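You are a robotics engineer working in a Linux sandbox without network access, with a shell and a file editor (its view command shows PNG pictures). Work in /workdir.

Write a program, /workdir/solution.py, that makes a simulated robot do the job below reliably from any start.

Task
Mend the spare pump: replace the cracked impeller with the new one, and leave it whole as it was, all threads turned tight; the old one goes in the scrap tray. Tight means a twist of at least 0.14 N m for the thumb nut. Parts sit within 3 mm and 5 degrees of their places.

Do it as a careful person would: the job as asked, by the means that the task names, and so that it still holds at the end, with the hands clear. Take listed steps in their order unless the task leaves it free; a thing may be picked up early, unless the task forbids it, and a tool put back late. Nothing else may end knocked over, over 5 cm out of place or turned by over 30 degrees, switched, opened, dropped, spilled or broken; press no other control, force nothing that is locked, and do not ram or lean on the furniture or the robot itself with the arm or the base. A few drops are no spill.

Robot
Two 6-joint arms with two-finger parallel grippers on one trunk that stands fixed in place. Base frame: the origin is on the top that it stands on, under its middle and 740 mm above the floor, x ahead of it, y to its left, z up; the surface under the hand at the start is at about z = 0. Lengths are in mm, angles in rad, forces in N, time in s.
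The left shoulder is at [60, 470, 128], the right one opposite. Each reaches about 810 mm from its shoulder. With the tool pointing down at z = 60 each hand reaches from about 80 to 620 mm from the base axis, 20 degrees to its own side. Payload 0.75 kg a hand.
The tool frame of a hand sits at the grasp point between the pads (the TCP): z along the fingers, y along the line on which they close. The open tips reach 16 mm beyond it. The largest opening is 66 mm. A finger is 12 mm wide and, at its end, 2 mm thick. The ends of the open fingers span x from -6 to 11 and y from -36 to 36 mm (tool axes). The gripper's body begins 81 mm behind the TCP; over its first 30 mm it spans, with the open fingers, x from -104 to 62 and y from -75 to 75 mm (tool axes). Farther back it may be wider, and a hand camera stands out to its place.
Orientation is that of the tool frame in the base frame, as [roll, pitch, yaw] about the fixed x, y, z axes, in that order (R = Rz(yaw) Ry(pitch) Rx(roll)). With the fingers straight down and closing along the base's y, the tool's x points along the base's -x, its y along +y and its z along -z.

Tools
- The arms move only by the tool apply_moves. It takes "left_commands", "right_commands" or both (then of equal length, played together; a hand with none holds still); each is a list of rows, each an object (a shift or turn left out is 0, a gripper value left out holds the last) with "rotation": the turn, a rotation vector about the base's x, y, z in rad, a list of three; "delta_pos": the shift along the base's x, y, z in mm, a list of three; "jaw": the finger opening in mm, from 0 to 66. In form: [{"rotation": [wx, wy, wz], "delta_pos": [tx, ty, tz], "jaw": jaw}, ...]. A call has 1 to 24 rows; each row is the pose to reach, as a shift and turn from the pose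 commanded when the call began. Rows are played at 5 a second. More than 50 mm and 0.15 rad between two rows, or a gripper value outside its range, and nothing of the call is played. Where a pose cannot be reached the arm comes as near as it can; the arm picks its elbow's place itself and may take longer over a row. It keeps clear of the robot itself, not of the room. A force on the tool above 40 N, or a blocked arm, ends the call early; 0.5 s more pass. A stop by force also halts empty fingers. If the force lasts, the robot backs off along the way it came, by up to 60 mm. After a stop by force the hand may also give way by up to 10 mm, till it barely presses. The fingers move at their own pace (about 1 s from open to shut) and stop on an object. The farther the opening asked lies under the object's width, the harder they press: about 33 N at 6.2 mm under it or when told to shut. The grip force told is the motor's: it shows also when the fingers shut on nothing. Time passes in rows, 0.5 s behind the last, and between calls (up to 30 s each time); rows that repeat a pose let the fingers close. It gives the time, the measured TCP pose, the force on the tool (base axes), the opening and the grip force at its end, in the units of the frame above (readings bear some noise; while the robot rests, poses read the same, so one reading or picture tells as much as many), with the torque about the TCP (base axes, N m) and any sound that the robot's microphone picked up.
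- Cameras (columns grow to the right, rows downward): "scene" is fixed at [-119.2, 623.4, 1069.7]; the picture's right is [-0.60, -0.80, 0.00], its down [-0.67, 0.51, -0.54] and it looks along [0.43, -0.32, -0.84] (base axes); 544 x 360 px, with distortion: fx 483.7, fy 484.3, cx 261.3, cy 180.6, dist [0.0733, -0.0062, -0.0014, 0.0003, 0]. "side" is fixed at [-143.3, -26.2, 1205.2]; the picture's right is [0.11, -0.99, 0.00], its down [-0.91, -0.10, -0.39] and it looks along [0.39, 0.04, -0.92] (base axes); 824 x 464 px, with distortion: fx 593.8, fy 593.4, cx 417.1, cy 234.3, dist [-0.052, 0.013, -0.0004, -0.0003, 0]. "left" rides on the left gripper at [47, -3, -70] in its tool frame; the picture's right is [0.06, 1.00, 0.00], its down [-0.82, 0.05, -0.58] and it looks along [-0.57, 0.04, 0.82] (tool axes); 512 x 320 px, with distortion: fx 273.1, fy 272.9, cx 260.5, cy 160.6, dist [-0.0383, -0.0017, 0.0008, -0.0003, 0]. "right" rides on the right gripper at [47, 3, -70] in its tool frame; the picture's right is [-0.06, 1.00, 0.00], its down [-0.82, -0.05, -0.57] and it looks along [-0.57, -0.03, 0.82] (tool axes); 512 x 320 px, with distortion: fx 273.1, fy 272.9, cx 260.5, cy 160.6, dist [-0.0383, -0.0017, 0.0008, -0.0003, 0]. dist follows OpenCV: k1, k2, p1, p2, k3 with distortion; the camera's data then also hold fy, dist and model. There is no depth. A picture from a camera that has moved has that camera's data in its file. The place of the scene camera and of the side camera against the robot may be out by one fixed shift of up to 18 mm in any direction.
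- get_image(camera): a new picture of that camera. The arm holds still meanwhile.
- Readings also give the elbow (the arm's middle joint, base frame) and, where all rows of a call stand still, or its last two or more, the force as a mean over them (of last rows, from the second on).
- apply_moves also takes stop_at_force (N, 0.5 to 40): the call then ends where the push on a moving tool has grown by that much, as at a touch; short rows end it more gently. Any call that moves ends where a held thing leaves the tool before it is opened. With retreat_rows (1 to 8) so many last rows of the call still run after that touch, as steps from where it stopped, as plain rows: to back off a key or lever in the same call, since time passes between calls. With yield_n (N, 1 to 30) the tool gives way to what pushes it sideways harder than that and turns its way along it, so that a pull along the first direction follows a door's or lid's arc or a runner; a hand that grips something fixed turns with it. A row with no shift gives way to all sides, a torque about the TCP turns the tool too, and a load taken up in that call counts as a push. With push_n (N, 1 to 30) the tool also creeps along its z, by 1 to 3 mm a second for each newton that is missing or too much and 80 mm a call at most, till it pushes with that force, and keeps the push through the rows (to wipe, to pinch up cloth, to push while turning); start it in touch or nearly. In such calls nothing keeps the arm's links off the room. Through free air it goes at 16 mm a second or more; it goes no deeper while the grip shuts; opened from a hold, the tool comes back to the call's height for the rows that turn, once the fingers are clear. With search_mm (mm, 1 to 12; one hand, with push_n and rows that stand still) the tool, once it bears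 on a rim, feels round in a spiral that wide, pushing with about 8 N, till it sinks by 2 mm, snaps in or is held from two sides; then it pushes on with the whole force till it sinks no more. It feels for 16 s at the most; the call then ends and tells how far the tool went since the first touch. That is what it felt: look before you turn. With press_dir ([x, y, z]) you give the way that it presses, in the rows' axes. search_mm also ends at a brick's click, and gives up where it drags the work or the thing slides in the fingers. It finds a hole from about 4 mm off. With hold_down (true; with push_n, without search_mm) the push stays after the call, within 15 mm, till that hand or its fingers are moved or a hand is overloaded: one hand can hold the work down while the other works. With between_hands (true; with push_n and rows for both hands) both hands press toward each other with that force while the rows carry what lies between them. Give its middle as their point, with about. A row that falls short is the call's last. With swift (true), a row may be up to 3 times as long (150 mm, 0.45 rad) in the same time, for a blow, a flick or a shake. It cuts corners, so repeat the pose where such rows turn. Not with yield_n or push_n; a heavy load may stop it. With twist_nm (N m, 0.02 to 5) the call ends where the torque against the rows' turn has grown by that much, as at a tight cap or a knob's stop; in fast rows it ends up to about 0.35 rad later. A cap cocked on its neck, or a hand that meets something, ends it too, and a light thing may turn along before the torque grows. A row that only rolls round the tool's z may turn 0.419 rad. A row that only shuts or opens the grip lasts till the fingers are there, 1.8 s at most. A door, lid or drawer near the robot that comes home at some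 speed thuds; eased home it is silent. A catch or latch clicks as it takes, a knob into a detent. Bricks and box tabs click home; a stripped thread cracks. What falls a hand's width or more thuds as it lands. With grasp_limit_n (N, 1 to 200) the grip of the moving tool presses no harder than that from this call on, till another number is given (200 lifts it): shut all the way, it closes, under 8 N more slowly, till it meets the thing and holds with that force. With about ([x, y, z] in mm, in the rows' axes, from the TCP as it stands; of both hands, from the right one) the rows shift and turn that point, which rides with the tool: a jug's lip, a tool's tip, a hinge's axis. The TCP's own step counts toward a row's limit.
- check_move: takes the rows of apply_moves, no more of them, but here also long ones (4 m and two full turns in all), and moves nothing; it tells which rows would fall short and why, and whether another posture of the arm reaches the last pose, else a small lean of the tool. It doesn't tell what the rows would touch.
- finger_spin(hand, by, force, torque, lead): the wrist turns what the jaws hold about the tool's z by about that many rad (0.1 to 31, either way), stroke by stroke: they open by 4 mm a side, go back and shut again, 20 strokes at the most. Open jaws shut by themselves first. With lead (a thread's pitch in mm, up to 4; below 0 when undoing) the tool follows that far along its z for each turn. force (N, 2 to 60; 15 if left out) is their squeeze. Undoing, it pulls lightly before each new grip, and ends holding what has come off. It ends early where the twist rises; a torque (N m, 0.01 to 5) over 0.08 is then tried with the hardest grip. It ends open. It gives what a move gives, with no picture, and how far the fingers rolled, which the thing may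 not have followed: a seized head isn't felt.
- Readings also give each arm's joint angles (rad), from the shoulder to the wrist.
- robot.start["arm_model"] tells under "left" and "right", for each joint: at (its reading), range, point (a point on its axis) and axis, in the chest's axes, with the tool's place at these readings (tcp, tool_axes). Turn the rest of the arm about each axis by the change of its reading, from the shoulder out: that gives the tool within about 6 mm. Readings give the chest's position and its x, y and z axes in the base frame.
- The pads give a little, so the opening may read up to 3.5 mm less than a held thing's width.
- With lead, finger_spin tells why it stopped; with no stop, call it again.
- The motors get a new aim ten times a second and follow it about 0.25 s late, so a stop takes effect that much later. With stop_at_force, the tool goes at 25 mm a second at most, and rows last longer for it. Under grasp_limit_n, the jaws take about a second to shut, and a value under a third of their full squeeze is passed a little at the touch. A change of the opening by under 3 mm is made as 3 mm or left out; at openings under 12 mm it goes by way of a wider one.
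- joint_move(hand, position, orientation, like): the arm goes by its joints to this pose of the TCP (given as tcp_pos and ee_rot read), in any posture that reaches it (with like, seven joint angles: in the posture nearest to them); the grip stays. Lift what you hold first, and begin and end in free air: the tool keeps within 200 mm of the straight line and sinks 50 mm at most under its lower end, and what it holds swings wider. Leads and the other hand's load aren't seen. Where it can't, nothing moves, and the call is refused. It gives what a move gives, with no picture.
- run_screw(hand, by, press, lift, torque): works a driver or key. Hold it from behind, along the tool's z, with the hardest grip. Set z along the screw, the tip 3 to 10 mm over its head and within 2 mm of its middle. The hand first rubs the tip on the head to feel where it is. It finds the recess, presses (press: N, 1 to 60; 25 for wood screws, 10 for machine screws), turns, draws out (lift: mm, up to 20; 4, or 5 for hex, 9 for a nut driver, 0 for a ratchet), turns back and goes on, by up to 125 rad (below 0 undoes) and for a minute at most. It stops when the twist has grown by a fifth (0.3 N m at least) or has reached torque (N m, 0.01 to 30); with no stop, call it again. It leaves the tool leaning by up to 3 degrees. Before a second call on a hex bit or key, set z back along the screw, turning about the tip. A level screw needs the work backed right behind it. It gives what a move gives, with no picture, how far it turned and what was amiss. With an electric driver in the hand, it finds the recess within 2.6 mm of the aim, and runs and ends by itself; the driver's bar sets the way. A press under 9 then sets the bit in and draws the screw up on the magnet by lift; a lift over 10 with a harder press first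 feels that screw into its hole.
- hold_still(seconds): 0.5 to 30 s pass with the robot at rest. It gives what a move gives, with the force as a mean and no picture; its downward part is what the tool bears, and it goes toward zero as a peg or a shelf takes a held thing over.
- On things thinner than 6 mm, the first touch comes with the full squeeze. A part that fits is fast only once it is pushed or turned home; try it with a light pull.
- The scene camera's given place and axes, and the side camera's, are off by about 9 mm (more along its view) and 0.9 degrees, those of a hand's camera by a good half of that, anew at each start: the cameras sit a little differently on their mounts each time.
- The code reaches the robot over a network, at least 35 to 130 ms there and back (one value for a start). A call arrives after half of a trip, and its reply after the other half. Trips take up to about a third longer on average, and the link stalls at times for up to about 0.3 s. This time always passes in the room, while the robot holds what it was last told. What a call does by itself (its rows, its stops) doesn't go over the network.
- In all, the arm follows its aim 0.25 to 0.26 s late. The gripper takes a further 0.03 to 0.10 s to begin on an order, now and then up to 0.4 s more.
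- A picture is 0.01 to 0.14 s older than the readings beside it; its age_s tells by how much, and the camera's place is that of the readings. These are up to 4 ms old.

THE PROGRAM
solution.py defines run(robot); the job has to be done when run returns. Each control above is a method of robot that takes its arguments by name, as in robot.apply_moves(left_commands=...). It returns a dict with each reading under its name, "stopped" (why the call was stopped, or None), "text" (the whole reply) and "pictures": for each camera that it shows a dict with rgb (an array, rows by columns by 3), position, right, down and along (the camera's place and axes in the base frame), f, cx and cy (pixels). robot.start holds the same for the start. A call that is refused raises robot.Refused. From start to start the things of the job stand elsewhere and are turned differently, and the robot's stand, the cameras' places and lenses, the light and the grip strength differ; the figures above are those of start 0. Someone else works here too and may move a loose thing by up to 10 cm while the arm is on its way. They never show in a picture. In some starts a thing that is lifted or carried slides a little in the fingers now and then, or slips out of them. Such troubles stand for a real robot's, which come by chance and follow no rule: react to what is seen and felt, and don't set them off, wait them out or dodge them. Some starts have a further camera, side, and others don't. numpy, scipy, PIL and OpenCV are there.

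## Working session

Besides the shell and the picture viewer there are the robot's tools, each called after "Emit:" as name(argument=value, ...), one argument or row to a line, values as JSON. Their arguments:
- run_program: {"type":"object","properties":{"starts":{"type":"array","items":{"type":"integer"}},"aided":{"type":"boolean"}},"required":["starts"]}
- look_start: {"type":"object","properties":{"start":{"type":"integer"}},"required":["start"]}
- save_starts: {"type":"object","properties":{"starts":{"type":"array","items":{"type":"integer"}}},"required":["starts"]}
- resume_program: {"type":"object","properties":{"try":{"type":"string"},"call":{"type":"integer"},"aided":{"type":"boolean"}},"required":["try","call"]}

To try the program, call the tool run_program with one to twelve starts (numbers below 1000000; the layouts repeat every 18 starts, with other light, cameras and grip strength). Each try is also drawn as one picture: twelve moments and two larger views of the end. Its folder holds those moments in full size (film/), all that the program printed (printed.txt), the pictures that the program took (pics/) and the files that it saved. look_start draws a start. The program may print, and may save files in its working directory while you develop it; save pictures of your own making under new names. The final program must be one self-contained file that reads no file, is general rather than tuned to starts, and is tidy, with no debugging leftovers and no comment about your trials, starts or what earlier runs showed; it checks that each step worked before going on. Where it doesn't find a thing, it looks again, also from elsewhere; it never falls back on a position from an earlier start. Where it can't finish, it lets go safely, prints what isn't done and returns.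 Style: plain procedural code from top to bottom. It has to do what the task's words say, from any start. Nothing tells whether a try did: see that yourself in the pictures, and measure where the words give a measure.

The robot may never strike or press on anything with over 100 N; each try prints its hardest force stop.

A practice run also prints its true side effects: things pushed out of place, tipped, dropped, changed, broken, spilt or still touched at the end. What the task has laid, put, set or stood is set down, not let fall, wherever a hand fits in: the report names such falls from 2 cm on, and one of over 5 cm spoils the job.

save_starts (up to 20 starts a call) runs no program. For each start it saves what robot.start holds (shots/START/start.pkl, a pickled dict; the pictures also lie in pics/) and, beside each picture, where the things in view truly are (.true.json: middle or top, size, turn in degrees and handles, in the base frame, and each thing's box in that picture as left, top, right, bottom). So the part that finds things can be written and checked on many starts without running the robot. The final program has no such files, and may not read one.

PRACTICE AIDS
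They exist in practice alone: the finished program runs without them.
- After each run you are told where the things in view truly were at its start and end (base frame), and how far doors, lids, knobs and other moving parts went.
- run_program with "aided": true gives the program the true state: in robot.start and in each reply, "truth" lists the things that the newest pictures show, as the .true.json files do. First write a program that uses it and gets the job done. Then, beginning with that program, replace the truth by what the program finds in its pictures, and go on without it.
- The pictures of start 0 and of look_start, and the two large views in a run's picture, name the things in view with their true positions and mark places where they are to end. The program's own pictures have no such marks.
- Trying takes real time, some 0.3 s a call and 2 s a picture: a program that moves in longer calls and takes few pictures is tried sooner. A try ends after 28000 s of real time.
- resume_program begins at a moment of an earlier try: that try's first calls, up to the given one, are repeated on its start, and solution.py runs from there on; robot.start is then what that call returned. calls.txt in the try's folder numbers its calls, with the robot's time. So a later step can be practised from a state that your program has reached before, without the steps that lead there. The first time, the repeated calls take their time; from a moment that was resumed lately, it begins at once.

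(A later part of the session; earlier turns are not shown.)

```bash
cd /workdir && cat src/50_calib.py src/60_table.py
```

```text
# ---------------------------------------------------------------- calibration

def calibrate_mount(views, stated):
    """Where the camera sits on the hand, from the outline of the fingers in its pictures."""
    def finger_edges(view, mount):
        points, normals = [], []
        for side in (-1, 1):
            corners = finger_corners(view.opening, side)
            for start, end, count in zip(corners, corners[1:], (24, 1, 8, 24)):
                points.append(start + (np.arange(count)[:, None] + 1) / (count + 1) * (end - start))
                way = np.diff(project(view, apply(inv(mount), [start, end])), axis=0)[0]
                normals.append(np.tile(side * np.array([-way[1], way[0]]) / norm(way), (count, 1)))
        return apply(inv(mount), np.vstack(points)), np.vstack(normals)

    across = np.arange(-12, 12.1, 1.0)
    moves = np.stack(np.meshgrid(across, across, 2 * across), -1).reshape(-1, 3)
    score = 0
    for view in views:
        points, normals = finger_edges(view, stated)
        uv = project(view, points - moves[:, None])
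        bright = cv2.GaussianBlur(view.colour[..., 0], (0, 0), 1.5)
        score = score + np.clip(sample(bright, uv + 2 * normals) - sample(bright, uv - 2 * normals), -0.5, 0.5).mean(1)
    six = np.r_[0, 0, 0, moves[score.argmax()]]
    for reach in (6, 3, 2):
        seen = []
        for view in views:
            points, normals = finger_edges(view, stated @ nudge(six))
            steps = np.arange(-reach - 1, reach + 1.01, 0.25)
            line = project(view, points)[:, None] + normals[:, None] * steps[:, None]
            profile = np.exp(sample(view.colour[..., 0], line))
            rise = profile[:, 8:] - profile[:, :-8]
            edge = line[np.arange(len(line)), rise.argmax(1) + 4]
            seen.append((view, edge, normals, (rise.max(1) > 15) & (sample(view.blind, edge, 1) < 0.1)))

        def gaps(six):
            mount = stated @ nudge(six)
            return np.concatenate([six[:3] / 0.01] + [
                ((project(view, finger_edges(view, mount)[0]) - edge) * normals).sum(1)[good]
                for view, edge, normals, good in seen])

        fit = least_squares(gaps, six, loss="cauchy", f_scale=reach / 4, x_scale=[0.01] * 3 + [1] * 3)
        six = fit.x
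    if np.mean(np.abs(fit.fun) < 1) < 0.7:
        raise Failed("the hand camera does not show the fingers clearly")
    return stated @ nudge(six)


def calibrate_arm():
    """Fit the joints' offsets and the pump's place to all sightings of the pump so far."""
    def gaps(values):
        pump = shift(*values[6:8]) @ spin(values[8])
        out = [values[:6] / [0.02, 0.02, 0.02, 0.06, 0.06, 0.06]]
        for joints, camera in S.sightings:
            error = difference(pump @ camera @ shift(z=100), arm(joints + values[:6])[0] @ S.mount @ shift(z=100))
            out.append(error / ([0.004] * 3 + [0.8] * 3))
        return np.concatenate(out)

    fit = least_squares(gaps, np.r_[S.offsets, S.pump[:2, 3], heading(S.pump)], loss="soft_l1",
                        x_scale=[0.01] * 6 + [1, 1, 0.01])
    S.offsets, S.pump, S.correction = fit.x[:6], shift(*fit.x[6:8]) @ spin(fit.x[8]), frame()
    return fit.fun[6:].reshape(-1, 6)


def fit_pump(view, pose, turn_slack, shift_slack, reach, others=()):
    """Fit the pump to a picture; the slacks are taken about a point at the housing's top."""
    pivot = shift(z=120)
    shape = placed(pump_shape(), inv(pivot))
    start = slide_onto_edges(view, shape, pose @ pivot, reach, others)
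    reaches = (10, 8, 6, 4, 3, 2) if reach > 15 else (5, 3, 2)
    found, share = fit_shape(view, shape, start, [turn_slack] * 3 + [shift_slack] * 3, others, reaches, pose @ pivot)
    return found @ inv(pivot), share


def fixed_views():
    """The pictures of the fixed cameras at the start."""
    pictures = S.robot.start["pictures"]
    return {camera: make_view(pictures[camera]) for camera in ("side", "scene") if camera in pictures}


def wood_colour(view):
    warm = view.colour[..., 1]
    return np.median(view.colour[(warm > 0.45) & (warm < 1.0)], 0)


def pump_candidates(view):
    """Places where a picture has a white body on a dark disc amid wood, with scores, the best first."""
    bright, warm = view.colour[..., 0], view.colour[..., 1]
    wood_bright, wood_warm = wood_colour(view)[:2]
    plain = np.clip((wood_warm - warm - 0.05) / 0.25, 0, 1)
    light = np.clip((bright - wood_bright + 0.65) / 0.3, 0, 1)
    maps = [(plain * light).astype(np.float32), (plain * (1 - light)).astype(np.float32), (1 - plain).astype(np.float32)]
    surfaces = [np.vstack([rings((20, 30), (123,)), rings((36,), (95, 110))]),
                np.vstack([rings((44, 52), (84,)), rings((58,), (79,))]), rings((78, 95), (18,))]
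    scored = []
    for x in np.arange(0, 600, 80.0):
        for y in np.arange(-400, 700, 80.0):
            patch = np.stack(np.meshgrid(x + np.arange(0, 80, 4.0), y + np.arange(0, 80, 4.0), [0.0]), -1).reshape(-1, 3)
            score = 1
            for image, points in zip(maps, surfaces):
                points = points[~hidden(points, view.pose[:3, 3] - patch.mean(0), pump_shape())]
                uv = pixels(view, patch[:, None] + points)
                clear = 1 - sample(view.blind, uv, 1)
                score = score * (sample(image, uv) * clear).sum(1) / np.maximum(clear.sum(1), 0.7 * len(points) + 1)
            scored.append((score.max(), patch[score.argmax()]))
    best = []
    for score, place in sorted(scored, key=lambda entry: -entry[0]):
        if score > 0.2 and all(norm(place - other) > 60 for _, other in best):
            best.append((score, place))
    return best[:3]


def recognise_pump(view):
    """The pump's pose in a picture whose camera pose is known only roughly, or None."""
    best, best_share = None, 0.62
    for _, place in pump_candidates(view):
        sight = place + [0, 0, 110] - view.pose[:3, 3]
        trials = [shift(*(place + sight / norm(sight) * along)) @ spin(yaw)
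                  for along in (0, -18, 18) for yaw in np.arange(0, 2 * np.pi, np.pi / 12)]
        rough = [fit_shape(view, placed(pump_shape(), shift(z=-110)), pose @ shift(z=110), [0.1] * 3 + [20] * 3,
                           reaches=(10, 6, 3)) for pose in trials]
        for pose, _ in sorted(rough, key=lambda trial: -trial[1])[:4]:
            pose, share = fit_pump(view, pose @ shift(z=-110), 0.1, 20, 16)
            if share > best_share and pose[2, 2] > 0.97 and abs(apply(pose, [0, 0, 110])[2] - 110) < 45:
                best, best_share = pose, share
        if best is not None:
            break
    return best


def viewpoint(target, yaw, height):
    """A pose of the hand from which the target shows just ahead of the fingertips."""
    back = 0.36 * (height + 70 - target[2]) - 47
    return hand_down([target[0] - back * np.cos(yaw), target[1] - back * np.sin(yaw), height], yaw)


def find_pump(start):
    """Find the pump with the fixed cameras, then with the hand's, and calibrate on it."""
    stated = inv(hand()) @ make_view(start["pictures"]["left"]).pose
    guesses = [guess for view in fixed_views().values() for guess in pump_candidates(view)]
    places = [place for _, place in sorted(guesses, key=lambda guess: -guess[0])[:2]]
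    places += [np.array([x, y, 0.0]) for x in (200, 330) for y in (130, 280, -20)]
    high = max(hand()[2, 3], 310)
    for place in places:
        goal = viewpoint(place + [0, 0, 100], outward(place) + 0.6, high)
        if joints_for(goal) is None or norm(goal[:2, 3]) < 150:
            continue
        go(goal)
        if S.mount is None:
            set_jaw(30)
            narrow = look()
            set_jaw(66)
            S.mount = calibrate_mount([make_finger_view(start), narrow, look()], stated)
        view = look()
        pose = recognise_pump(view)
        if pose is not None:
            break
    else:
        raise Failed("the pump was not found")
    S.pump = shift(*apply(pose, [0, 0, 110])[:2]) @ spin(heading(pose))
    S.sightings = [(view.joints, inv(pose) @ view.pose)]
    calibrate_arm()
    views = [view]
    for turn_by, height in ((1.5, 290), (2.6, 240), (0.0, 210), (-1.2, 290), (-2.5, 240)):
        centre = apply(S.pump, [0, 0, 100])
        go(viewpoint(centre, outward(centre) + turn_by, height))
        views.append(look())
        pose, share = fit_pump(views[-1], S.pump, 0.03, 8, 24)
        if share > 0.62:
            S.sightings.append((S.joints, inv(pose) @ views[-1].pose))
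            calibrate_arm()
    if len(S.sightings) < 4:
        raise Failed("the pump does not show clearly enough to calibrate on")
    return [aim_view(view) for view in views]


def make_finger_view(start):
    view = make_view(start["pictures"]["left"])
    view.opening = start["left_opening"]
    return view


def sight_pump():
    """Look at the pump and correct the hand's pose by it. Returns the picture."""
    view = look()
    for reach in (6, 20):
        pose, share = fit_pump(view, S.pump, 0.004, 2.0, reach, held_shape())
        if share > 0.55:
            S.correction = S.at_pump = S.pump @ inv(pose) @ S.correction
            return aim_view(view)
    raise Failed("the pump does not show where it was")


def begin(robot):
    """Set up the state, and take the right hand out of the way."""
    start = robot.start
    S.robot, S.model, S.chest = robot, start["arm_model"]["left"], start["chest position"]
    S.shoulder = np.array(S.model["point"][0][:2])
    S.limits = np.array(S.model["range"])[JOINTS] + [0.1, -0.1]
    S.offsets, S.correction, S.at_pump, S.mount, S.held = np.zeros(6), frame(), frame(), None, None
    S.seats = {name: item.seat for name, item in PARTS.items()}
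    S.places, S.tray, S.idle, S.width = {}, None, [], 0
    S.fitted = {name: seat for name, seat in S.seats.items() if name != "new impeller"}
    read(start)
    S.sag, S.aim = SAG, S.joints + SAG
    away = np.array([260, -470, 325]) - start["right_tcp_pos"]
    if away[1] < -50:
        read(robot.apply_moves(right_commands=[{"delta_pos": (away * k / 16).tolist()} for k in range(1, 17)]))



# ---------------------------------------------------------------- the table

TWISTS = np.linspace(-2.7, 2.7, 13)
CELL = 4.0
TABLE = np.stack(np.meshgrid(np.arange(-120, 640, CELL), np.arange(-400, 720, CELL), 0, indexing="ij"), -1)[:, :, 0]


def from_above(views, height=0.0):
    """Brightness, warmth and green of a level plane, as the median of the views (nan: not seen)."""
    points = (TABLE + [0, 0, height]).reshape(-1, 3)
    layers = []
    for view in views:
        uv = pixels(view, points)
        unseen = sample(view.blind, uv, 1) > 0.1
        unseen[~unseen] = hidden(points[~unseen], view.pose[:3, 3], placed(pump_shape(), S.pump) + view.held)
        layers.append(np.ma.array(sample(view.colour, uv), mask=np.tile(unseen[:, None], 3)))
    return np.ma.median(np.ma.stack(layers), 0).filled(np.nan).T.reshape((3,) + TABLE.shape[:2])


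def survey(views):
    """Map the table before the leaflet and the wall, its bare wood, and the tall things as posts (x, y, radius, height)."""
    bright, warm, green = from_above(views)
    typical = (warm > 0.45) & (green > 0)
    S.wood = np.median([bright[typical], warm[typical], green[typical]], 1)
    light, warmer = bright > S.wood[0] - 0.55, warm - S.wood[1]
    pale = light & (warmer < -0.32) & (TABLE[..., 0] > 150) & (norm(TABLE - S.pump[:3, 3], axis=2) > 85)
    blobs = ndimage.label(ndimage.binary_opening(pale, iterations=1))[0]
    nearest_seen = ndimage.distance_transform_edt(np.isnan(bright), return_distances=False, return_indices=True)
    pale = np.maximum.accumulate(((blobs > 0) & (np.bincount(blobs.ravel())[blobs] > 300))[tuple(nearest_seen)])
    wood = ndimage.median_filter(light & (warmer > -0.42) & (green > -0.05) & ~pale, 3)
    behind_trunk = norm(np.maximum(TABLE, 0), axis=2) < 50
    S.open, S.room = ~pale & ~behind_trunk, CELL * ndimage.distance_transform_edt(np.pad(wood, 1))[1:-1, 1:-1]
    # The leaflet stands on its front edge and leans back, away from the robot.
    foot = TABLE[pale & ~ndimage.binary_erosion(pale, border_value=1)]
    S.posts = [(x + 0.5 * height - 20, y, 0, height) for x, y, _ in foot for height in (40, 110, 190, 270)]
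    S.posts += [(x, y, 0, 600) for x, y, _ in TABLE[-1, ::5]]
    S.posts += [(0, 0, 46, 110), (0, 0, 18, 600), (-40, 0, 25, 600), (*S.shoulder, 105, 40), (*S.shoulder, 65, 200)]


def posts(without=None):
    """Everything that stands on the table."""
    steps = np.linspace(-1, 1, 9)
    square = np.array([(x, y) for x in steps for y in steps if 1 in (abs(x), abs(y))])
    pump = [(0, 0, 58, DECK - 4), (0, 0, 26 if S.fitted else 5, 115)] + [(x, y, 10, PLATE - 4) for x, y in 66 * square]
    pump += [(*stud_pose(index)[:2, 3], 11 if "housing" in S.fitted else 3, 140) for index in range(3)]
    if "housing" in S.fitted:
        pump += [(0, 0, 36, 118), (0, 0, 13, 152), (-53, 0, 15, 113)]
    loose = [(*middle_of(name, pose)[:2], PARTS[name].radius, apply(pose, PARTS[name].hull)[:, 2].max())
             for name, pose in S.places.items() if name != without]
    tray = [(*apply(S.tray, [x, y, 0])[:2], 8, 28) for x, y in square * [62, 47] if S.tray is not None]
    return np.array(S.posts + [(*apply(S.pump, [x, y, 0])[:2], r, h) for x, y, r, h in pump] + loose + tray)


def clearance(position, twist, around, slant=0.0, opening=36):
    """How far the hand, pointing down or slanting, stays from the posts around it."""
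    ahead, aside = ((around[:, :2] - position[:2]) @ turn([0, 0, outward(position) + twist])[:2, :2]).T
    least = 200.0
    for rise, back, front, half in [(*box[:3], box[3] + opening / 2) for box in FINGER_BOXES] + BODY_BOXES:
        side = np.array([(x, z) for x in (back, front) for z in (rise, rise + 50)]) @ turn([0, 0, -slant])[:2, :2]
        out = np.array([np.maximum(side[:, 0].min() - ahead, ahead - side[:, 0].max()), np.abs(aside) - half])
        gaps = norm(np.maximum(out, 0), axis=0) + np.minimum(out.max(0), 0) - around[:, 2]
        least = np.min(gaps[around[:, 3] > position[2] + side[:, 1].min() - 4], initial=least)
    return least


def way_clearance(start, end, twist, around):
    """The least clearance of the hand on a level way, from over the start to the end."""
    way = np.linspace([*start[:2], end[2]], end, int(norm(end[:2] - start[:2]) / 40) + 2)
    return min(clearance(point, twist, around) for point in way)


def within_reach(pose, slant):
    """Whether the arm can work in an upright pose, or in that pose slanted without crowding its own shoulder."""
    pose = slanted(pose, slant)
    return ((not slant or norm(apply(pose, [0, 0, -150])[:2] - S.shoulder) > 210)
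            and all(joints_for(shift(z=rise) @ pose) is not None for rise in (-10, 60)))


def best_twist(position, twists, around, slant=0.0, opening=36, back=0.0, may_lean=False):
    """The twist with the most room for the hand at a position, or this far back from it, and on the way there.

    Returns the twist and that room. There is none out of reach, which is wider if the hand may lean.
    """
    rooms = []
    for twist in twists:
        pose = hand_at(position, twist) @ shift(back)
        room = min(25, clearance(pose[:3, 3], twist_of(pose), around, slant, opening),
                   way_clearance(S.pump[:3, 3], np.r_[pose[:2, 3], 185], twist_of(pose), around))
        near = norm(pose[:3, 3] - [*S.shoulder, 0]) < 725 if may_lean else within_reach(pose, slant)
        rooms.append(room if near else -99)
    best = np.argmax(rooms - 1.5 * np.abs(np.array(twists) - twist_of(hand())))
    return twists[best], rooms[best]


def free_spot(name, slant=0.0, elbow_room=0.0):
    """A pose of the hand for setting a part down on bare wood, near the pump and clear of everything.

    With elbow room, the place is to be about that far from the tall things.
    """
    item, around = PARTS[name], posts(name)
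    for margin, back, band in ((15, 0, 150), (12, -60, 170), (5, -70, 180)):
        spots = TABLE[::3, ::3][S.room[::3, ::3] > item.radius + margin]
        spots = spots[np.abs(norm(spots[:, :2] - S.shoulder, axis=1) - 360) < band]
        spots = spots[(spots[:, 0] > back) & (spots[:, 1] < 480)]
        spots = spots[np.array([level_at(spot) == 0 for spot in spots], bool)]
        apart = norm(spots[:, None, :2] - around[:, :2], axis=2) - around[:, 2]
        gaps = apart.min(1) - item.radius
        worth = np.minimum(gaps, 50 if name == "housing" else 42) - 0.2 * norm(spots - S.pump[:3, 3], axis=1)
        worth += np.minimum(apart[:, around[:, 3] > 70].min(1), elbow_room)
        for index in np.argsort(-worth):
            position = spots[index] + [0, 0, item.grip]
            if gaps[index] > margin:
                twist, room = best_twist(position, TWISTS, around, slant)
                if room > margin + 3:
                    return hand_at(position, twist)
    raise Failed(f"there is no free place for the {name}")


def patches(colour, inside, least):
    """Places where a colour (+1; other colours -1, not seen 0) fills an outline and ends there, the best first."""
    rim = ndimage.binary_dilation(inside, iterations=5) & ~ndimage.binary_dilation(inside, iterations=2)
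    score = sum(sign * cv2.filter2D(colour.astype(np.float32), -1, mask / mask.sum(), borderType=cv2.BORDER_CONSTANT)
                for sign, mask in ((0.5, inside), (-0.5, rim)))
    peaks = (score == ndimage.maximum_filter(score, 9)) & (score > least)
    return sorted(zip(score[peaks], map(tuple, TABLE[peaks])), reverse=True)


def tray_in(views):
    """The pose of the red tray, or None."""
    green = from_above(views, 22)[2]
    red = np.nan_to_num(np.clip((-0.07 - green) / 0.05, -1, 1))
    x, y = np.mgrid[-26:27, -26:27] * CELL
    found = []
    for yaw in np.arange(0, np.pi, np.pi / 18):
        inside = (np.abs(x * np.cos(yaw) + y * np.sin(yaw)) < 65) & (np.abs(y * np.cos(yaw) - x * np.sin(yaw)) < 50)
        found += [(score, place, yaw) for score, place in patches(red, inside, 0.65)]
    if not found:
        return None
    _, place, yaw = max(found)
    return shift(*place) @ spin(yaw)


def likeness(name, colours, wood):
    """How well colours suit the white housing, the blue impeller or the brown one, from -1 to 1."""
    bright, warm, green = np.moveaxis(colours, -1, 0)
    if name == "housing":
        votes = [(wood[1] - 0.2 - warm) / 0.1, (warm + 0.25) / 0.1, np.maximum((bright - wood[0] + 0.35) / 0.25, -0.3)]
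    elif name == "new impeller":
        votes = [(-0.05 - warm) / 0.1]
    else:
        votes = [(wood[0] - bright + 3 * (wood[2] - green) - 0.1) / 0.15, (warm - 0.2) / 0.1, (green + 0.12) / 0.05]
    return np.clip(np.min(votes, 0), -1, 1).astype(np.float32)


def blue_patches(views):
    blue = np.nan_to_num(likeness("new impeller", np.dstack(from_above(views, 8)), S.wood))
    return [place for _, place in patches(blue, np.hypot(*np.mgrid[-12:13, -12:13] * CELL) < 24, 0.55)]
```

```bash
cd /workdir && sed -n 1,440p src/70_steps.py
```

```text
# ---------------------------------------------------------------- handling a part

def travel(goal, jaw=None):
    """Go up, across and down to a pose; by way of the pump where tall things hinder the way or the wrist's turn."""
    height = OVER_ALL + (apply(S.grip, PARTS[S.held].hull)[:, 2].max() if S.held else TIP)
    start, now, twist, tall = hand()[:3, 3], twist_of(hand()), twist_of(goal), np.array(S.posts)

    def go_above(place, twist):
        go(leaned(hand_at([*place[:2], max(height, place[2])], np.clip(twist, -2.75, 2.75))))

    if norm(goal[:2, 3] - start[:2]) > 15 or abs(twist - now) > 0.4:
        if start[2] < height - 8:
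            go_above(start, now)
        if abs(twist - now) > 0.4:
            if min(clearance(hand()[:3, 3], between, tall) for between in np.linspace(now, twist, 30)) < 15:
                go_above(S.pump[:3, 3], now)
            if roll(now - twist):
                raise Failed("the hand met something as it turned")
        if way_clearance(hand()[:3, 3], np.r_[goal[:2, 3], max(height, goal[2, 3])], twist, tall) < 0:
            go_above(S.pump[:3, 3], twist)
        if goal[2, 3] < height - 8:
            go_above(goal[:3, 3], twist)
    go(goal, jaw=jaw)


def over(name, pose, twist, gap=6.0):
    """The hand over a standing part, with a gap between the part's top and the fingertips."""
    return hand_at(pose[:3, 3] + [0, 0, PARTS[name].height + gap + TIP], twist)


def grasp(name):
    """Shut the fingers. Returns whether they hold something as wide as the part."""
    S.width = set_jaw(0)
    return abs(S.width - PARTS[name].width) < 2.5


def release(name):
    S.held = None
    set_jaw(np.clip(S.width + 8, PARTS[name].jaw, 66.0))


def back_off(name):
    """Open the fingers and draw them up off a part."""
    S.held = None
    slacken()
    release(name)
    climb(PARTS[name].height - PARTS[name].grip + TIP + 16)


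def close_on(name, pose, twist):
    """Come down round a standing part and grip it. Returns whether that worked."""
    line_up(over(name, pose, twist))
    if lower_to(pose[2, 3] + PARTS[name].grip) and grasp(name):
        S.held, S.grip = name, inv(hand()) @ pose
        S.grip[1, 3] = 0
        return True
    back_off(name)
    return False


def fit_grip(view):
    """Measure how the held part sits between the pads. Returns how well it shows there."""
    pads = shift(z=10)
    shape = placed(PARTS[S.held].shape, inv(pads) @ S.grip)
    best, shown = hand() @ pads, 0.4
    for slide in (0, 4, -4, 8):
        pose, share = fit_shape(view, shape, hand() @ pads @ shift(z=slide), [0.01, 0.04, 0.08, 2.0, 0.4, 1.5],
                                reaches=(10, 6, 4, 3, 2))
        if share > shown + 0.1:
            best, shown = pose, share
    S.grip = inv(hand()) @ best @ inv(pads) @ S.grip
    return shown


def height_over(level):
    """How far the held part's underside is above a level."""
    return (hand() @ S.grip)[2, 3] - level


def feel_down(level):
    """Lower the held part in short steps till it bears on something. Returns how far above the level it then is."""
    free = np.clip(S.reply["left_force"][2], 2, 4)
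    for _ in range(25):
        if climb(-np.clip(0.5 * height_over(level), 2.5, 5), 1.5) or S.reply["left_force"][2] > free + 4.5:
            break
        if height_over(level) < -12:
            break
    return height_over(level)


# ---------------------------------------------------------------- parts on the table

def tilt_of(pose):
    return np.arccos(np.clip(pose[2, 2], -1, 1))


def middle_of(name, pose):
    """The point of the table under a part."""
    return apply(pose, [0, 0, PARTS[name].middle]) * [1, 1, 0]


def slide_on_table(view, shape, pose, reach, others):
    """The pose moved over the table to where the shape's outline meets the most contrast."""
    moved, eye = slide_onto_edges(view, shape, pose, reach, others), view.pose[:3, 3]
    moved[:3, 3] = eye + (moved[:3, 3] - eye) * (pose[2, 3] - eye[2]) / (moved[2, 3] - eye[2])
    return moved


def showing(view, name, pose, share):
    """How well a part shows in a pose: the share of its edges that are seen, or nothing where its colours are wrong."""
    def colour(points):
        uv = pixels(view, points)
        seen = sample(view.blind, uv, 1) < 0.1
        return np.median(sample(view.colour, uv)[seen], 0) if seen.mean() > 0.25 else np.full(3, np.nan)

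    item = PARTS[name]
    if "impeller" in name:
        # Face down it shows little but its rim, which an upright one has too.
        disc = colour(apply(pose, rings([18], [1.5])))
        return share * (0.8 if tilt_of(pose) > 2 else 1) * (likeness(name, disc, S.wood) > 0)
    if name == "housing":
        # Its three bosses look much alike, so it is told by its outlet, where that is in view.
        outlet = colour(apply(pose, [(-x, y, 22) for x in (48, 52, 56) for y in (-3, 0, 3)]))
        return share * (not likeness(name, outlet, S.wood) < -0.25)
    # The small parts may have faint edges on the wood, but they are yellower than anything round them,
    # and their holes are dark.
    inside, outside = (colour(apply(pose, [0, 0, item.middle]) + rings([k * item.radius], [0])) for k in (0.55, 1.8))
    eye = apply(inv(pose), view.pose[:3, 3])
    end, hole = (item.height - 1 + item.bored, item.bored) if eye[2] > 0 else (0, True)
    centre, face = (colour(apply(pose, rings([radius], [end]))) for radius in (1, 5.5))
    wrong = abs(eye[2]) > 0.35 * norm(eye) and (centre[0] < face[0] - 0.25) != hole
    return (share + 0.2 - 0.3 * wrong) * (inside[2] > max(outside[2] + 0.06, 0.13))


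def fit_resting(view, name, poses, reach):
    """Fit a part that rests near one of these poses. Returns its pose and how well it shows."""
    item, others, trials = PARTS[name], placed(pump_shape(), S.pump), []
    for pose in poses:
        spot = shift(*middle_of(name, pose))
        on_end = tilt_of(pose) < 0.5 or (tilt_of(pose) > 3 and name in SMALL)
        shape = placed(item.shape if on_end else item.lying, inv(spot) @ pose)
        for start in (spot, slide_on_table(view, shape, spot, reach, others)):
            moved, share = fit_shape(view, shape, start, [0.005, 0.005, 0.3, 5, 5, 0.2], others)
            found = moved @ inv(spot) @ pose
            trials.append((found, showing(view, name, found, share)))
    return max(trials, key=lambda trial: trial[1])


def level_at(place):
    """The height of what lies under a place: the housing, the pump's deck or plate, the tray's floor or the table."""
    x, y, _ = apply(inv(S.pump), place)
    if np.hypot(x, y) < 57:
        return NUT_SEAT if np.hypot(x, y) < 35 and "housing" in S.fitted else DECK
    return PLATE if max(abs(x), abs(y)) < 75 else 4 if in_tray(place) else 0


def ways_to_rest(name, place, turns):
    """The poses in which a part may rest at a place."""
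    item, here, poses = PARTS[name], shift(*place[:2], level_at(place)), []
    for tilt, height in [(0, item.middle), *item.tilts]:
        lying = shift(z=height) @ frame(turn([0, tilt, 0])) @ shift(z=-item.middle) @ spin(np.pi / 4)
        alike, count = (1, turns // 2) if 0 < tilt < 3 else (item.symmetry, max(turns // item.symmetry, 1))
        poses += [here @ spin(2 * np.pi * k / count / alike) @ lying for k in range(count)]
    return poses


def gap_to_others(name, place):
    """How far a place is from the nearest other part, where that could be mistaken for this one."""
    poses = {**S.places, **{other: S.pump @ pose for other, pose in S.fitted.items()}}
    gaps = [norm(middle_of(other, pose)[:2] - place[:2]) for other, pose in poses.items() if other != name]
    return min(gaps) if name in SMALL else np.inf


def spots_round(near, radius, step):
    """Every so many cells of the open table round a point, with some spots on the pump."""
    spots = np.vstack([TABLE[::step, ::step][S.open[::step, ::step]], apply(S.pump, rings([24, 46], [0], 6))])
    return spots[norm(spots[:, :2] - near[:2], axis=1) < radius]


def likely_places(view, name, near, radius):
    """Places round a point where a picture shows the outline of a part, the best first."""
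    found = []
    for spot in spots_round(near, radius, 9):
        spot[2] = level_at(spot)
        if sample(view.blind, pixels(view, [spot]), 1) < 0.1:
            reach = 24 * view.focal[0] / norm(spot - view.pose[:3, 3])
            pose, share = fit_resting(view, name, ways_to_rest(name, spot, 6), reach)
            found.append((share, middle_of(name, pose)))
    places, least = [], 0.15 if "impeller" in name else 0.45
    for share, place in sorted(found, key=lambda entry: -entry[0]):
        new = all(norm(place - other) > PARTS[name].radius + 5 for other in places)
        if share > least and new and gap_to_others(name, place) > 15:
            places.append(place)
    return places


def likely_pose(views, name, near, radius):
    """The pose, at any tilt and height, in which a large part's silhouette best covers its colour in all the views."""
    item, random = PARTS[name], np.random.default_rng(0)
    maps = [likeness(name, view.colour, S.wood) * (1 - view.blind) for view in views]

    def covered(points):
        total = 0
        for view, image in zip(views, maps):
            silhouette = np.zeros(image.shape, np.uint8)
            for drum in np.round(8 * pixels(view, points)).astype(np.int32).reshape(-1, 24, 2):
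                cv2.fillConvexPoly(silhouette, cv2.convexHull(drum), 1, shift=3)
            total += cv2.mean(image, silhouette)[0] * cv2.countNonZero(silhouette)
        return total

    spots = np.vstack([spots_round(near, radius, 3) + [0, 0, z] for z in range(10, 170, 12)])
    inside, outside = (sum(sample(image, pixels(view, spots[:, None] + item.radius * rings([size], heights, 12)), 0).mean(1)
                           for view, image in zip(views, maps)) for size, heights in ((0.5, [-0.3, 0.3]), (1.3, [0])))
    turns, places = Rotation.random(1500, random), np.tile(spots[np.argmax(inside - outside)], (1500, 1))
    for size in np.geomspace(0.25, 0.01, 20):
        turns = Rotation.from_rotvec(random.normal(0, size, places.shape)) * turns
        places = places + random.normal(0, 25 * size, places.shape)
        scores = [covered(points) for points in (item.hull - [0, 0, item.middle]) @ turns.inv().as_matrix() + places[:, None]]
        best = np.repeat(np.argsort(scores)[:-101:-1], 5)
        turns, places = turns[best], places[best]
    return frame(turns[0].as_matrix(), places[0]) @ shift(z=-item.middle)


def hinted_places(name, near):
    """Roughly where the fixed cameras show something of a part's colour that was not there at the start.

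    They look twice, with the arm in two places. Near places that no other part accounts for come first.
    """
    def coloured(view):
        wood = wood_colour(view)
        strength = (view.colour[..., 2] - wood[2]) / 0.12 if name in SMALL else likeness(name, view.colour, wood)
        return cv2.GaussianBlur(strength, (0, 0), 0.5 + PARTS[name].radius / 16)

    gains = []
    for position in (S.pump[:3, 3] + [0, 0, 235], [-40, 220, 235]):
        travel(leaned(hand_at(position, 0)))
        for camera, before in fixed_views().items():
            now = make_view(S.robot.get_image(camera=camera)["pictures"][camera])
            gain = coloured(now) - np.maximum(cv2.dilate(coloured(before), np.ones((5, 5))), 0)
            gains.append(sample(gain, pixels(now, TABLE + [0, 0, PARTS[name].height / 2]), 0))
    gain = np.max(gains, 0)
    places = TABLE[(gain == ndimage.maximum_filter(gain, 17)) & (gain > 0.5) & S.open]
    return sorted(places, key=lambda place: norm(place - near) - 8 * min(gap_to_others(name, place), 45))[:6]


def look_over(name, place):
    """Look at a place from close above, with all of the part in view. Returns whether it is there, and notes its pose."""
    item, seen = PARTS[name], False
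    for gap in [70, 25] if name in SMALL else [67 + 0.4 * item.radius]:
        position = over(name, shift(*place[:2], level_at(place)), 0, gap)[:3, 3]
        for back in item.radius - 8 + np.array([0, 0.4, 0.8]) * (gap + 40):
            twist, room = best_twist(position, TWISTS, posts(name), back=back, may_lean=True)
            if room > 12:
                break
        if room < 3:
            break
        travel(leaned(hand_at(position, twist) @ shift(back)), 66 if gap > 50 else item.jaw)
        poses = ways_to_rest(name, place, 24) + [S.places[name]] * (name not in SMALL)
        pose, share = fit_resting(look(), name, poses, 20)
        place = middle_of(name, pose)
        seen = share > 0.6 and gap_to_others(name, place) > 15
        if not seen:
            break
        S.places[name] = pose
    return seen


def search(name, centre, height, radius):
    """Look for a part round a point, from several sides. Returns whether it was found."""
    views = []
    for twist in (0.0, 2.1, -2.1):
        eye = viewpoint(centre, outward(centre) + twist, height)
        room = way_clearance(S.pump[:3, 3], eye[:3, 3], twist_of(eye), np.array(S.posts))
        if 200 < norm(eye[:2, 3] - S.shoulder) < 640 and room > 15:
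            travel(leaned(eye), 66)
            views.append(look())
            if any(look_over(name, place) for place in likely_places(views[-1], name, centre, radius)[:2]):
                return True
    if name in SMALL or len(views) < 2 or not len(spots_round(centre, radius, 3)):
        return False
    # A large part may also lean on something, or hang on a stud.
    pose = likely_pose(views, name, centre, radius)
    poses = [pose @ spin(k * np.pi / 12) for k in range(6 if "impeller" in name else 1)]
    fits = sorted((fit_resting(view, name, poses, 6) for view in views), key=lambda trial: -trial[1])
    found = fits[1][1] > 0.52 and apply(pose, PARTS[name].hull)[:, 2].min() > -8
    if found:
        S.places[name] = fits[0][0]
    return found


def locate(name):
    """Find a loose part: where it was last, where the fixed cameras hint at it, or anywhere round the pump."""
    S.correction, last = frame(), middle_of(name, S.places[name])
    if look_over(name, last):
        return
    item = PARTS[name]
    areas = [(place, 175 + item.height, 60 + item.radius) for place in hinted_places(name, last)]
    areas += [(last, 200 + 0.7 * item.height, 150), (S.pump[:3, 3], 290, 330)]
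    if not any(search(name, *area) for area in areas):
        raise Failed(f"the {name} was not found")


def twists_for(name, pose):
    """The twists of the wrist with which a standing part may be gripped."""
    if PARTS[name].symmetry > 4:
        return TWISTS
    if name == "housing":
        low, high = sweep(name)
        twists = heading(inv(S.pump) @ pose) + outward(S.pump[:3, 3]) + np.linspace(low + 0.2, high - 0.2, 13)
    else:
        twists = heading(pose) + np.arange(4) * np.pi / 2
    return [twist for twist in wrap(twists - outward(pose[:3, 3])) if abs(twist) < 2.75]


def set_down(goal):
    """Bring the held part over a pose of the hand and lower it. Returns whether it came to bear there."""
    level = (goal @ S.grip)[2, 3]
    travel(shift(z=34) @ goal)
    go(shift(z=10) @ goal, 10)
    return feel_down(level) < 6


def hold_on(name, pose):
    """Where the TCP of an upright hand belongs for the pads to take a fallen part, and the opening to come with."""
    opening, points = next(hold[1:] for hold in PARTS[name].holds if tilt_of(pose) <= hold[0])
    x, y, z = max(apply(pose, points), key=lambda point: point[2])
    return np.array([x, y, max(z, level_at([x, y, 0]) + 10.3) + 10]), opening


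def way_to_shift(name):
    """How to grip a part that has fallen over, stands too near to something or is too far for an upright hand.

    Returns the room for the hand, its twist, the slants for taking and for leaving the part, and the slant that is to
    have room where it is left. Swinging the slant turns the part toward upright; else it is only carried.
    """
    pose, around, ways = S.places[name], posts(name), []
    (position, opening), tilt = hold_on(name, pose), tilt_of(pose)
    part = min(tilt / (SLANTS[0] - SLANTS[1]), 1)
    along = np.clip(wrap(np.arctan2(pose[1, 2], pose[0, 2]) - outward(position) + [np.pi, 0]), -2.75, 2.75)
    carrying = along if 0.5 < tilt < 3 and name not in SMALL else np.linspace(-2.7, 2.7, 25)
    for slant, other, lengthwise in zip(SLANTS, SLANTS[::-1], along):
        if tilt > ASKEW:
            twists = TWISTS if tilt > 3 else [lengthwise]
            twist, room = best_twist(position, twists, around, part * slant, opening)
            ways.append((room + 60 * (room > 8) - 2 * abs(twist), room, twist, part * slant, part * other, part * other))
            twist, room = best_twist(position, twists, around, 0, opening)
            ways.append((room + 30 * (room > 8), room, twist, 0, 0, slant))
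        for share in (0.5, 1):
            twist, room = best_twist(position, carrying, around, share * slant, opening)
            ways.append((room - 4 * share, room, twist) + (share * slant,) * 3)
    return max(ways)[1:]


def put_right(name):
    """Take a part to a free place, and turn it toward upright on the way if there is room for that."""
    item, seen = PARTS[name], S.places[name]
    for _ in range(2):
        pose = S.places[name] = seen
        room, twist, slant, other, room_for = way_to_shift(name)
        if room < -15:
            raise Failed(f"there is no room to grip the {name}")
        position, opening = hold_on(name, pose)
        travel(slanted(hand_at(position, twist), slant) @ shift(z=-35), opening)
        view = look()
        seen, share = fit_resting(view, name, [pose], 16)
        if share > 0.5:
            pose = seen
            break
        seen, share = fit_resting(view, name, ways_to_rest(name, middle_of(name, pose), 24), 16)
        if share < 0.6:
            break
    goal = slanted(hand_at(hold_on(name, pose)[0], twist), slant)
    line_up(goal @ shift(z=-25), 10, 1.0)
    for left in (12, 5, 2):
        if move(goal @ shift(z=-left), 4, stop_at_force=10):
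            break
    S.width = set_jaw(0)
    if S.width > 8:
        S.held, S.grip = name, inv(hand()) @ pose
        climb(4)
        move(hand() @ shift(z=-35), 10)
        spot = slanted(free_spot(name, room_for, 120), other)
        points = apply(spot @ S.grip, item.hull)
        set_down(shift(*spot[:2, 3] - points[:, :2].mean(0), -points[:, 2].min()) @ spot)
        S.places[name] = hand() @ S.grip
    S.held = None
    slacken()
    release(name)
    move(hand() @ shift(0, 0, -35), 10)


def fetch(name):
    """Pick a part up from the table; after a miss, with the hand turned another way."""
    missed = []
    for _ in range(10):
        locate(name)
        pose = S.places[name]
        twists = twists_for(name, pose)
        twists = [twist for twist in twists if all(abs(twist - other) > 0.5 for other in missed[-3:])] or twists
        twist, room = best_twist(apply(pose, [0, 0, PARTS[name].grip]), twists, posts(name))
        if tilt_of(pose) > ASKEW or room < (4 if name in SMALL else -12):
            put_right(name)
            continue
        travel(over(name, pose, twist, 12), PARTS[name].jaw)
        pose, share = fit_resting(look(), name, [pose], 10)
        if share > 0.55 and close_on(name, pose, twist):
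            del S.places[name]
            climb(max(25, PARTS[name].entry + 10))
            return
        missed.append(twist)
    raise Failed(f"the {name} could not be picked up")


def park():
    """Set the held part down on a free place."""
    name, S.correction = S.held, frame()
    for _ in range(4):
        spot = free_spot(name)
        if set_down(shift(*spot[:2, 3]) @ spin(heading(spot @ S.grip)) @ inv(S.grip)):
            break
        S.posts.append((*spot[:2, 3], 20, 20))
    else:
        raise Failed(f"the {name} could not be set down")
    pose = hand() @ S.grip
    S.places[name] = shift(*pose[:2, 3]) @ spin(heading(pose))
    back_off(name)
    pose, share = fit_resting(look(), name, [S.places[name]], 12)
    if share > 0.55:
        S.places[name] = pose


def in_tray(place):
    return S.tray is not None and np.all(np.abs(apply(inv(S.tray), place)[:2]) < [50, 35])


def find_tray():
    """Find the tray anew, from over its last place and then from over the pump."""
    S.correction, views = frame(), []
```

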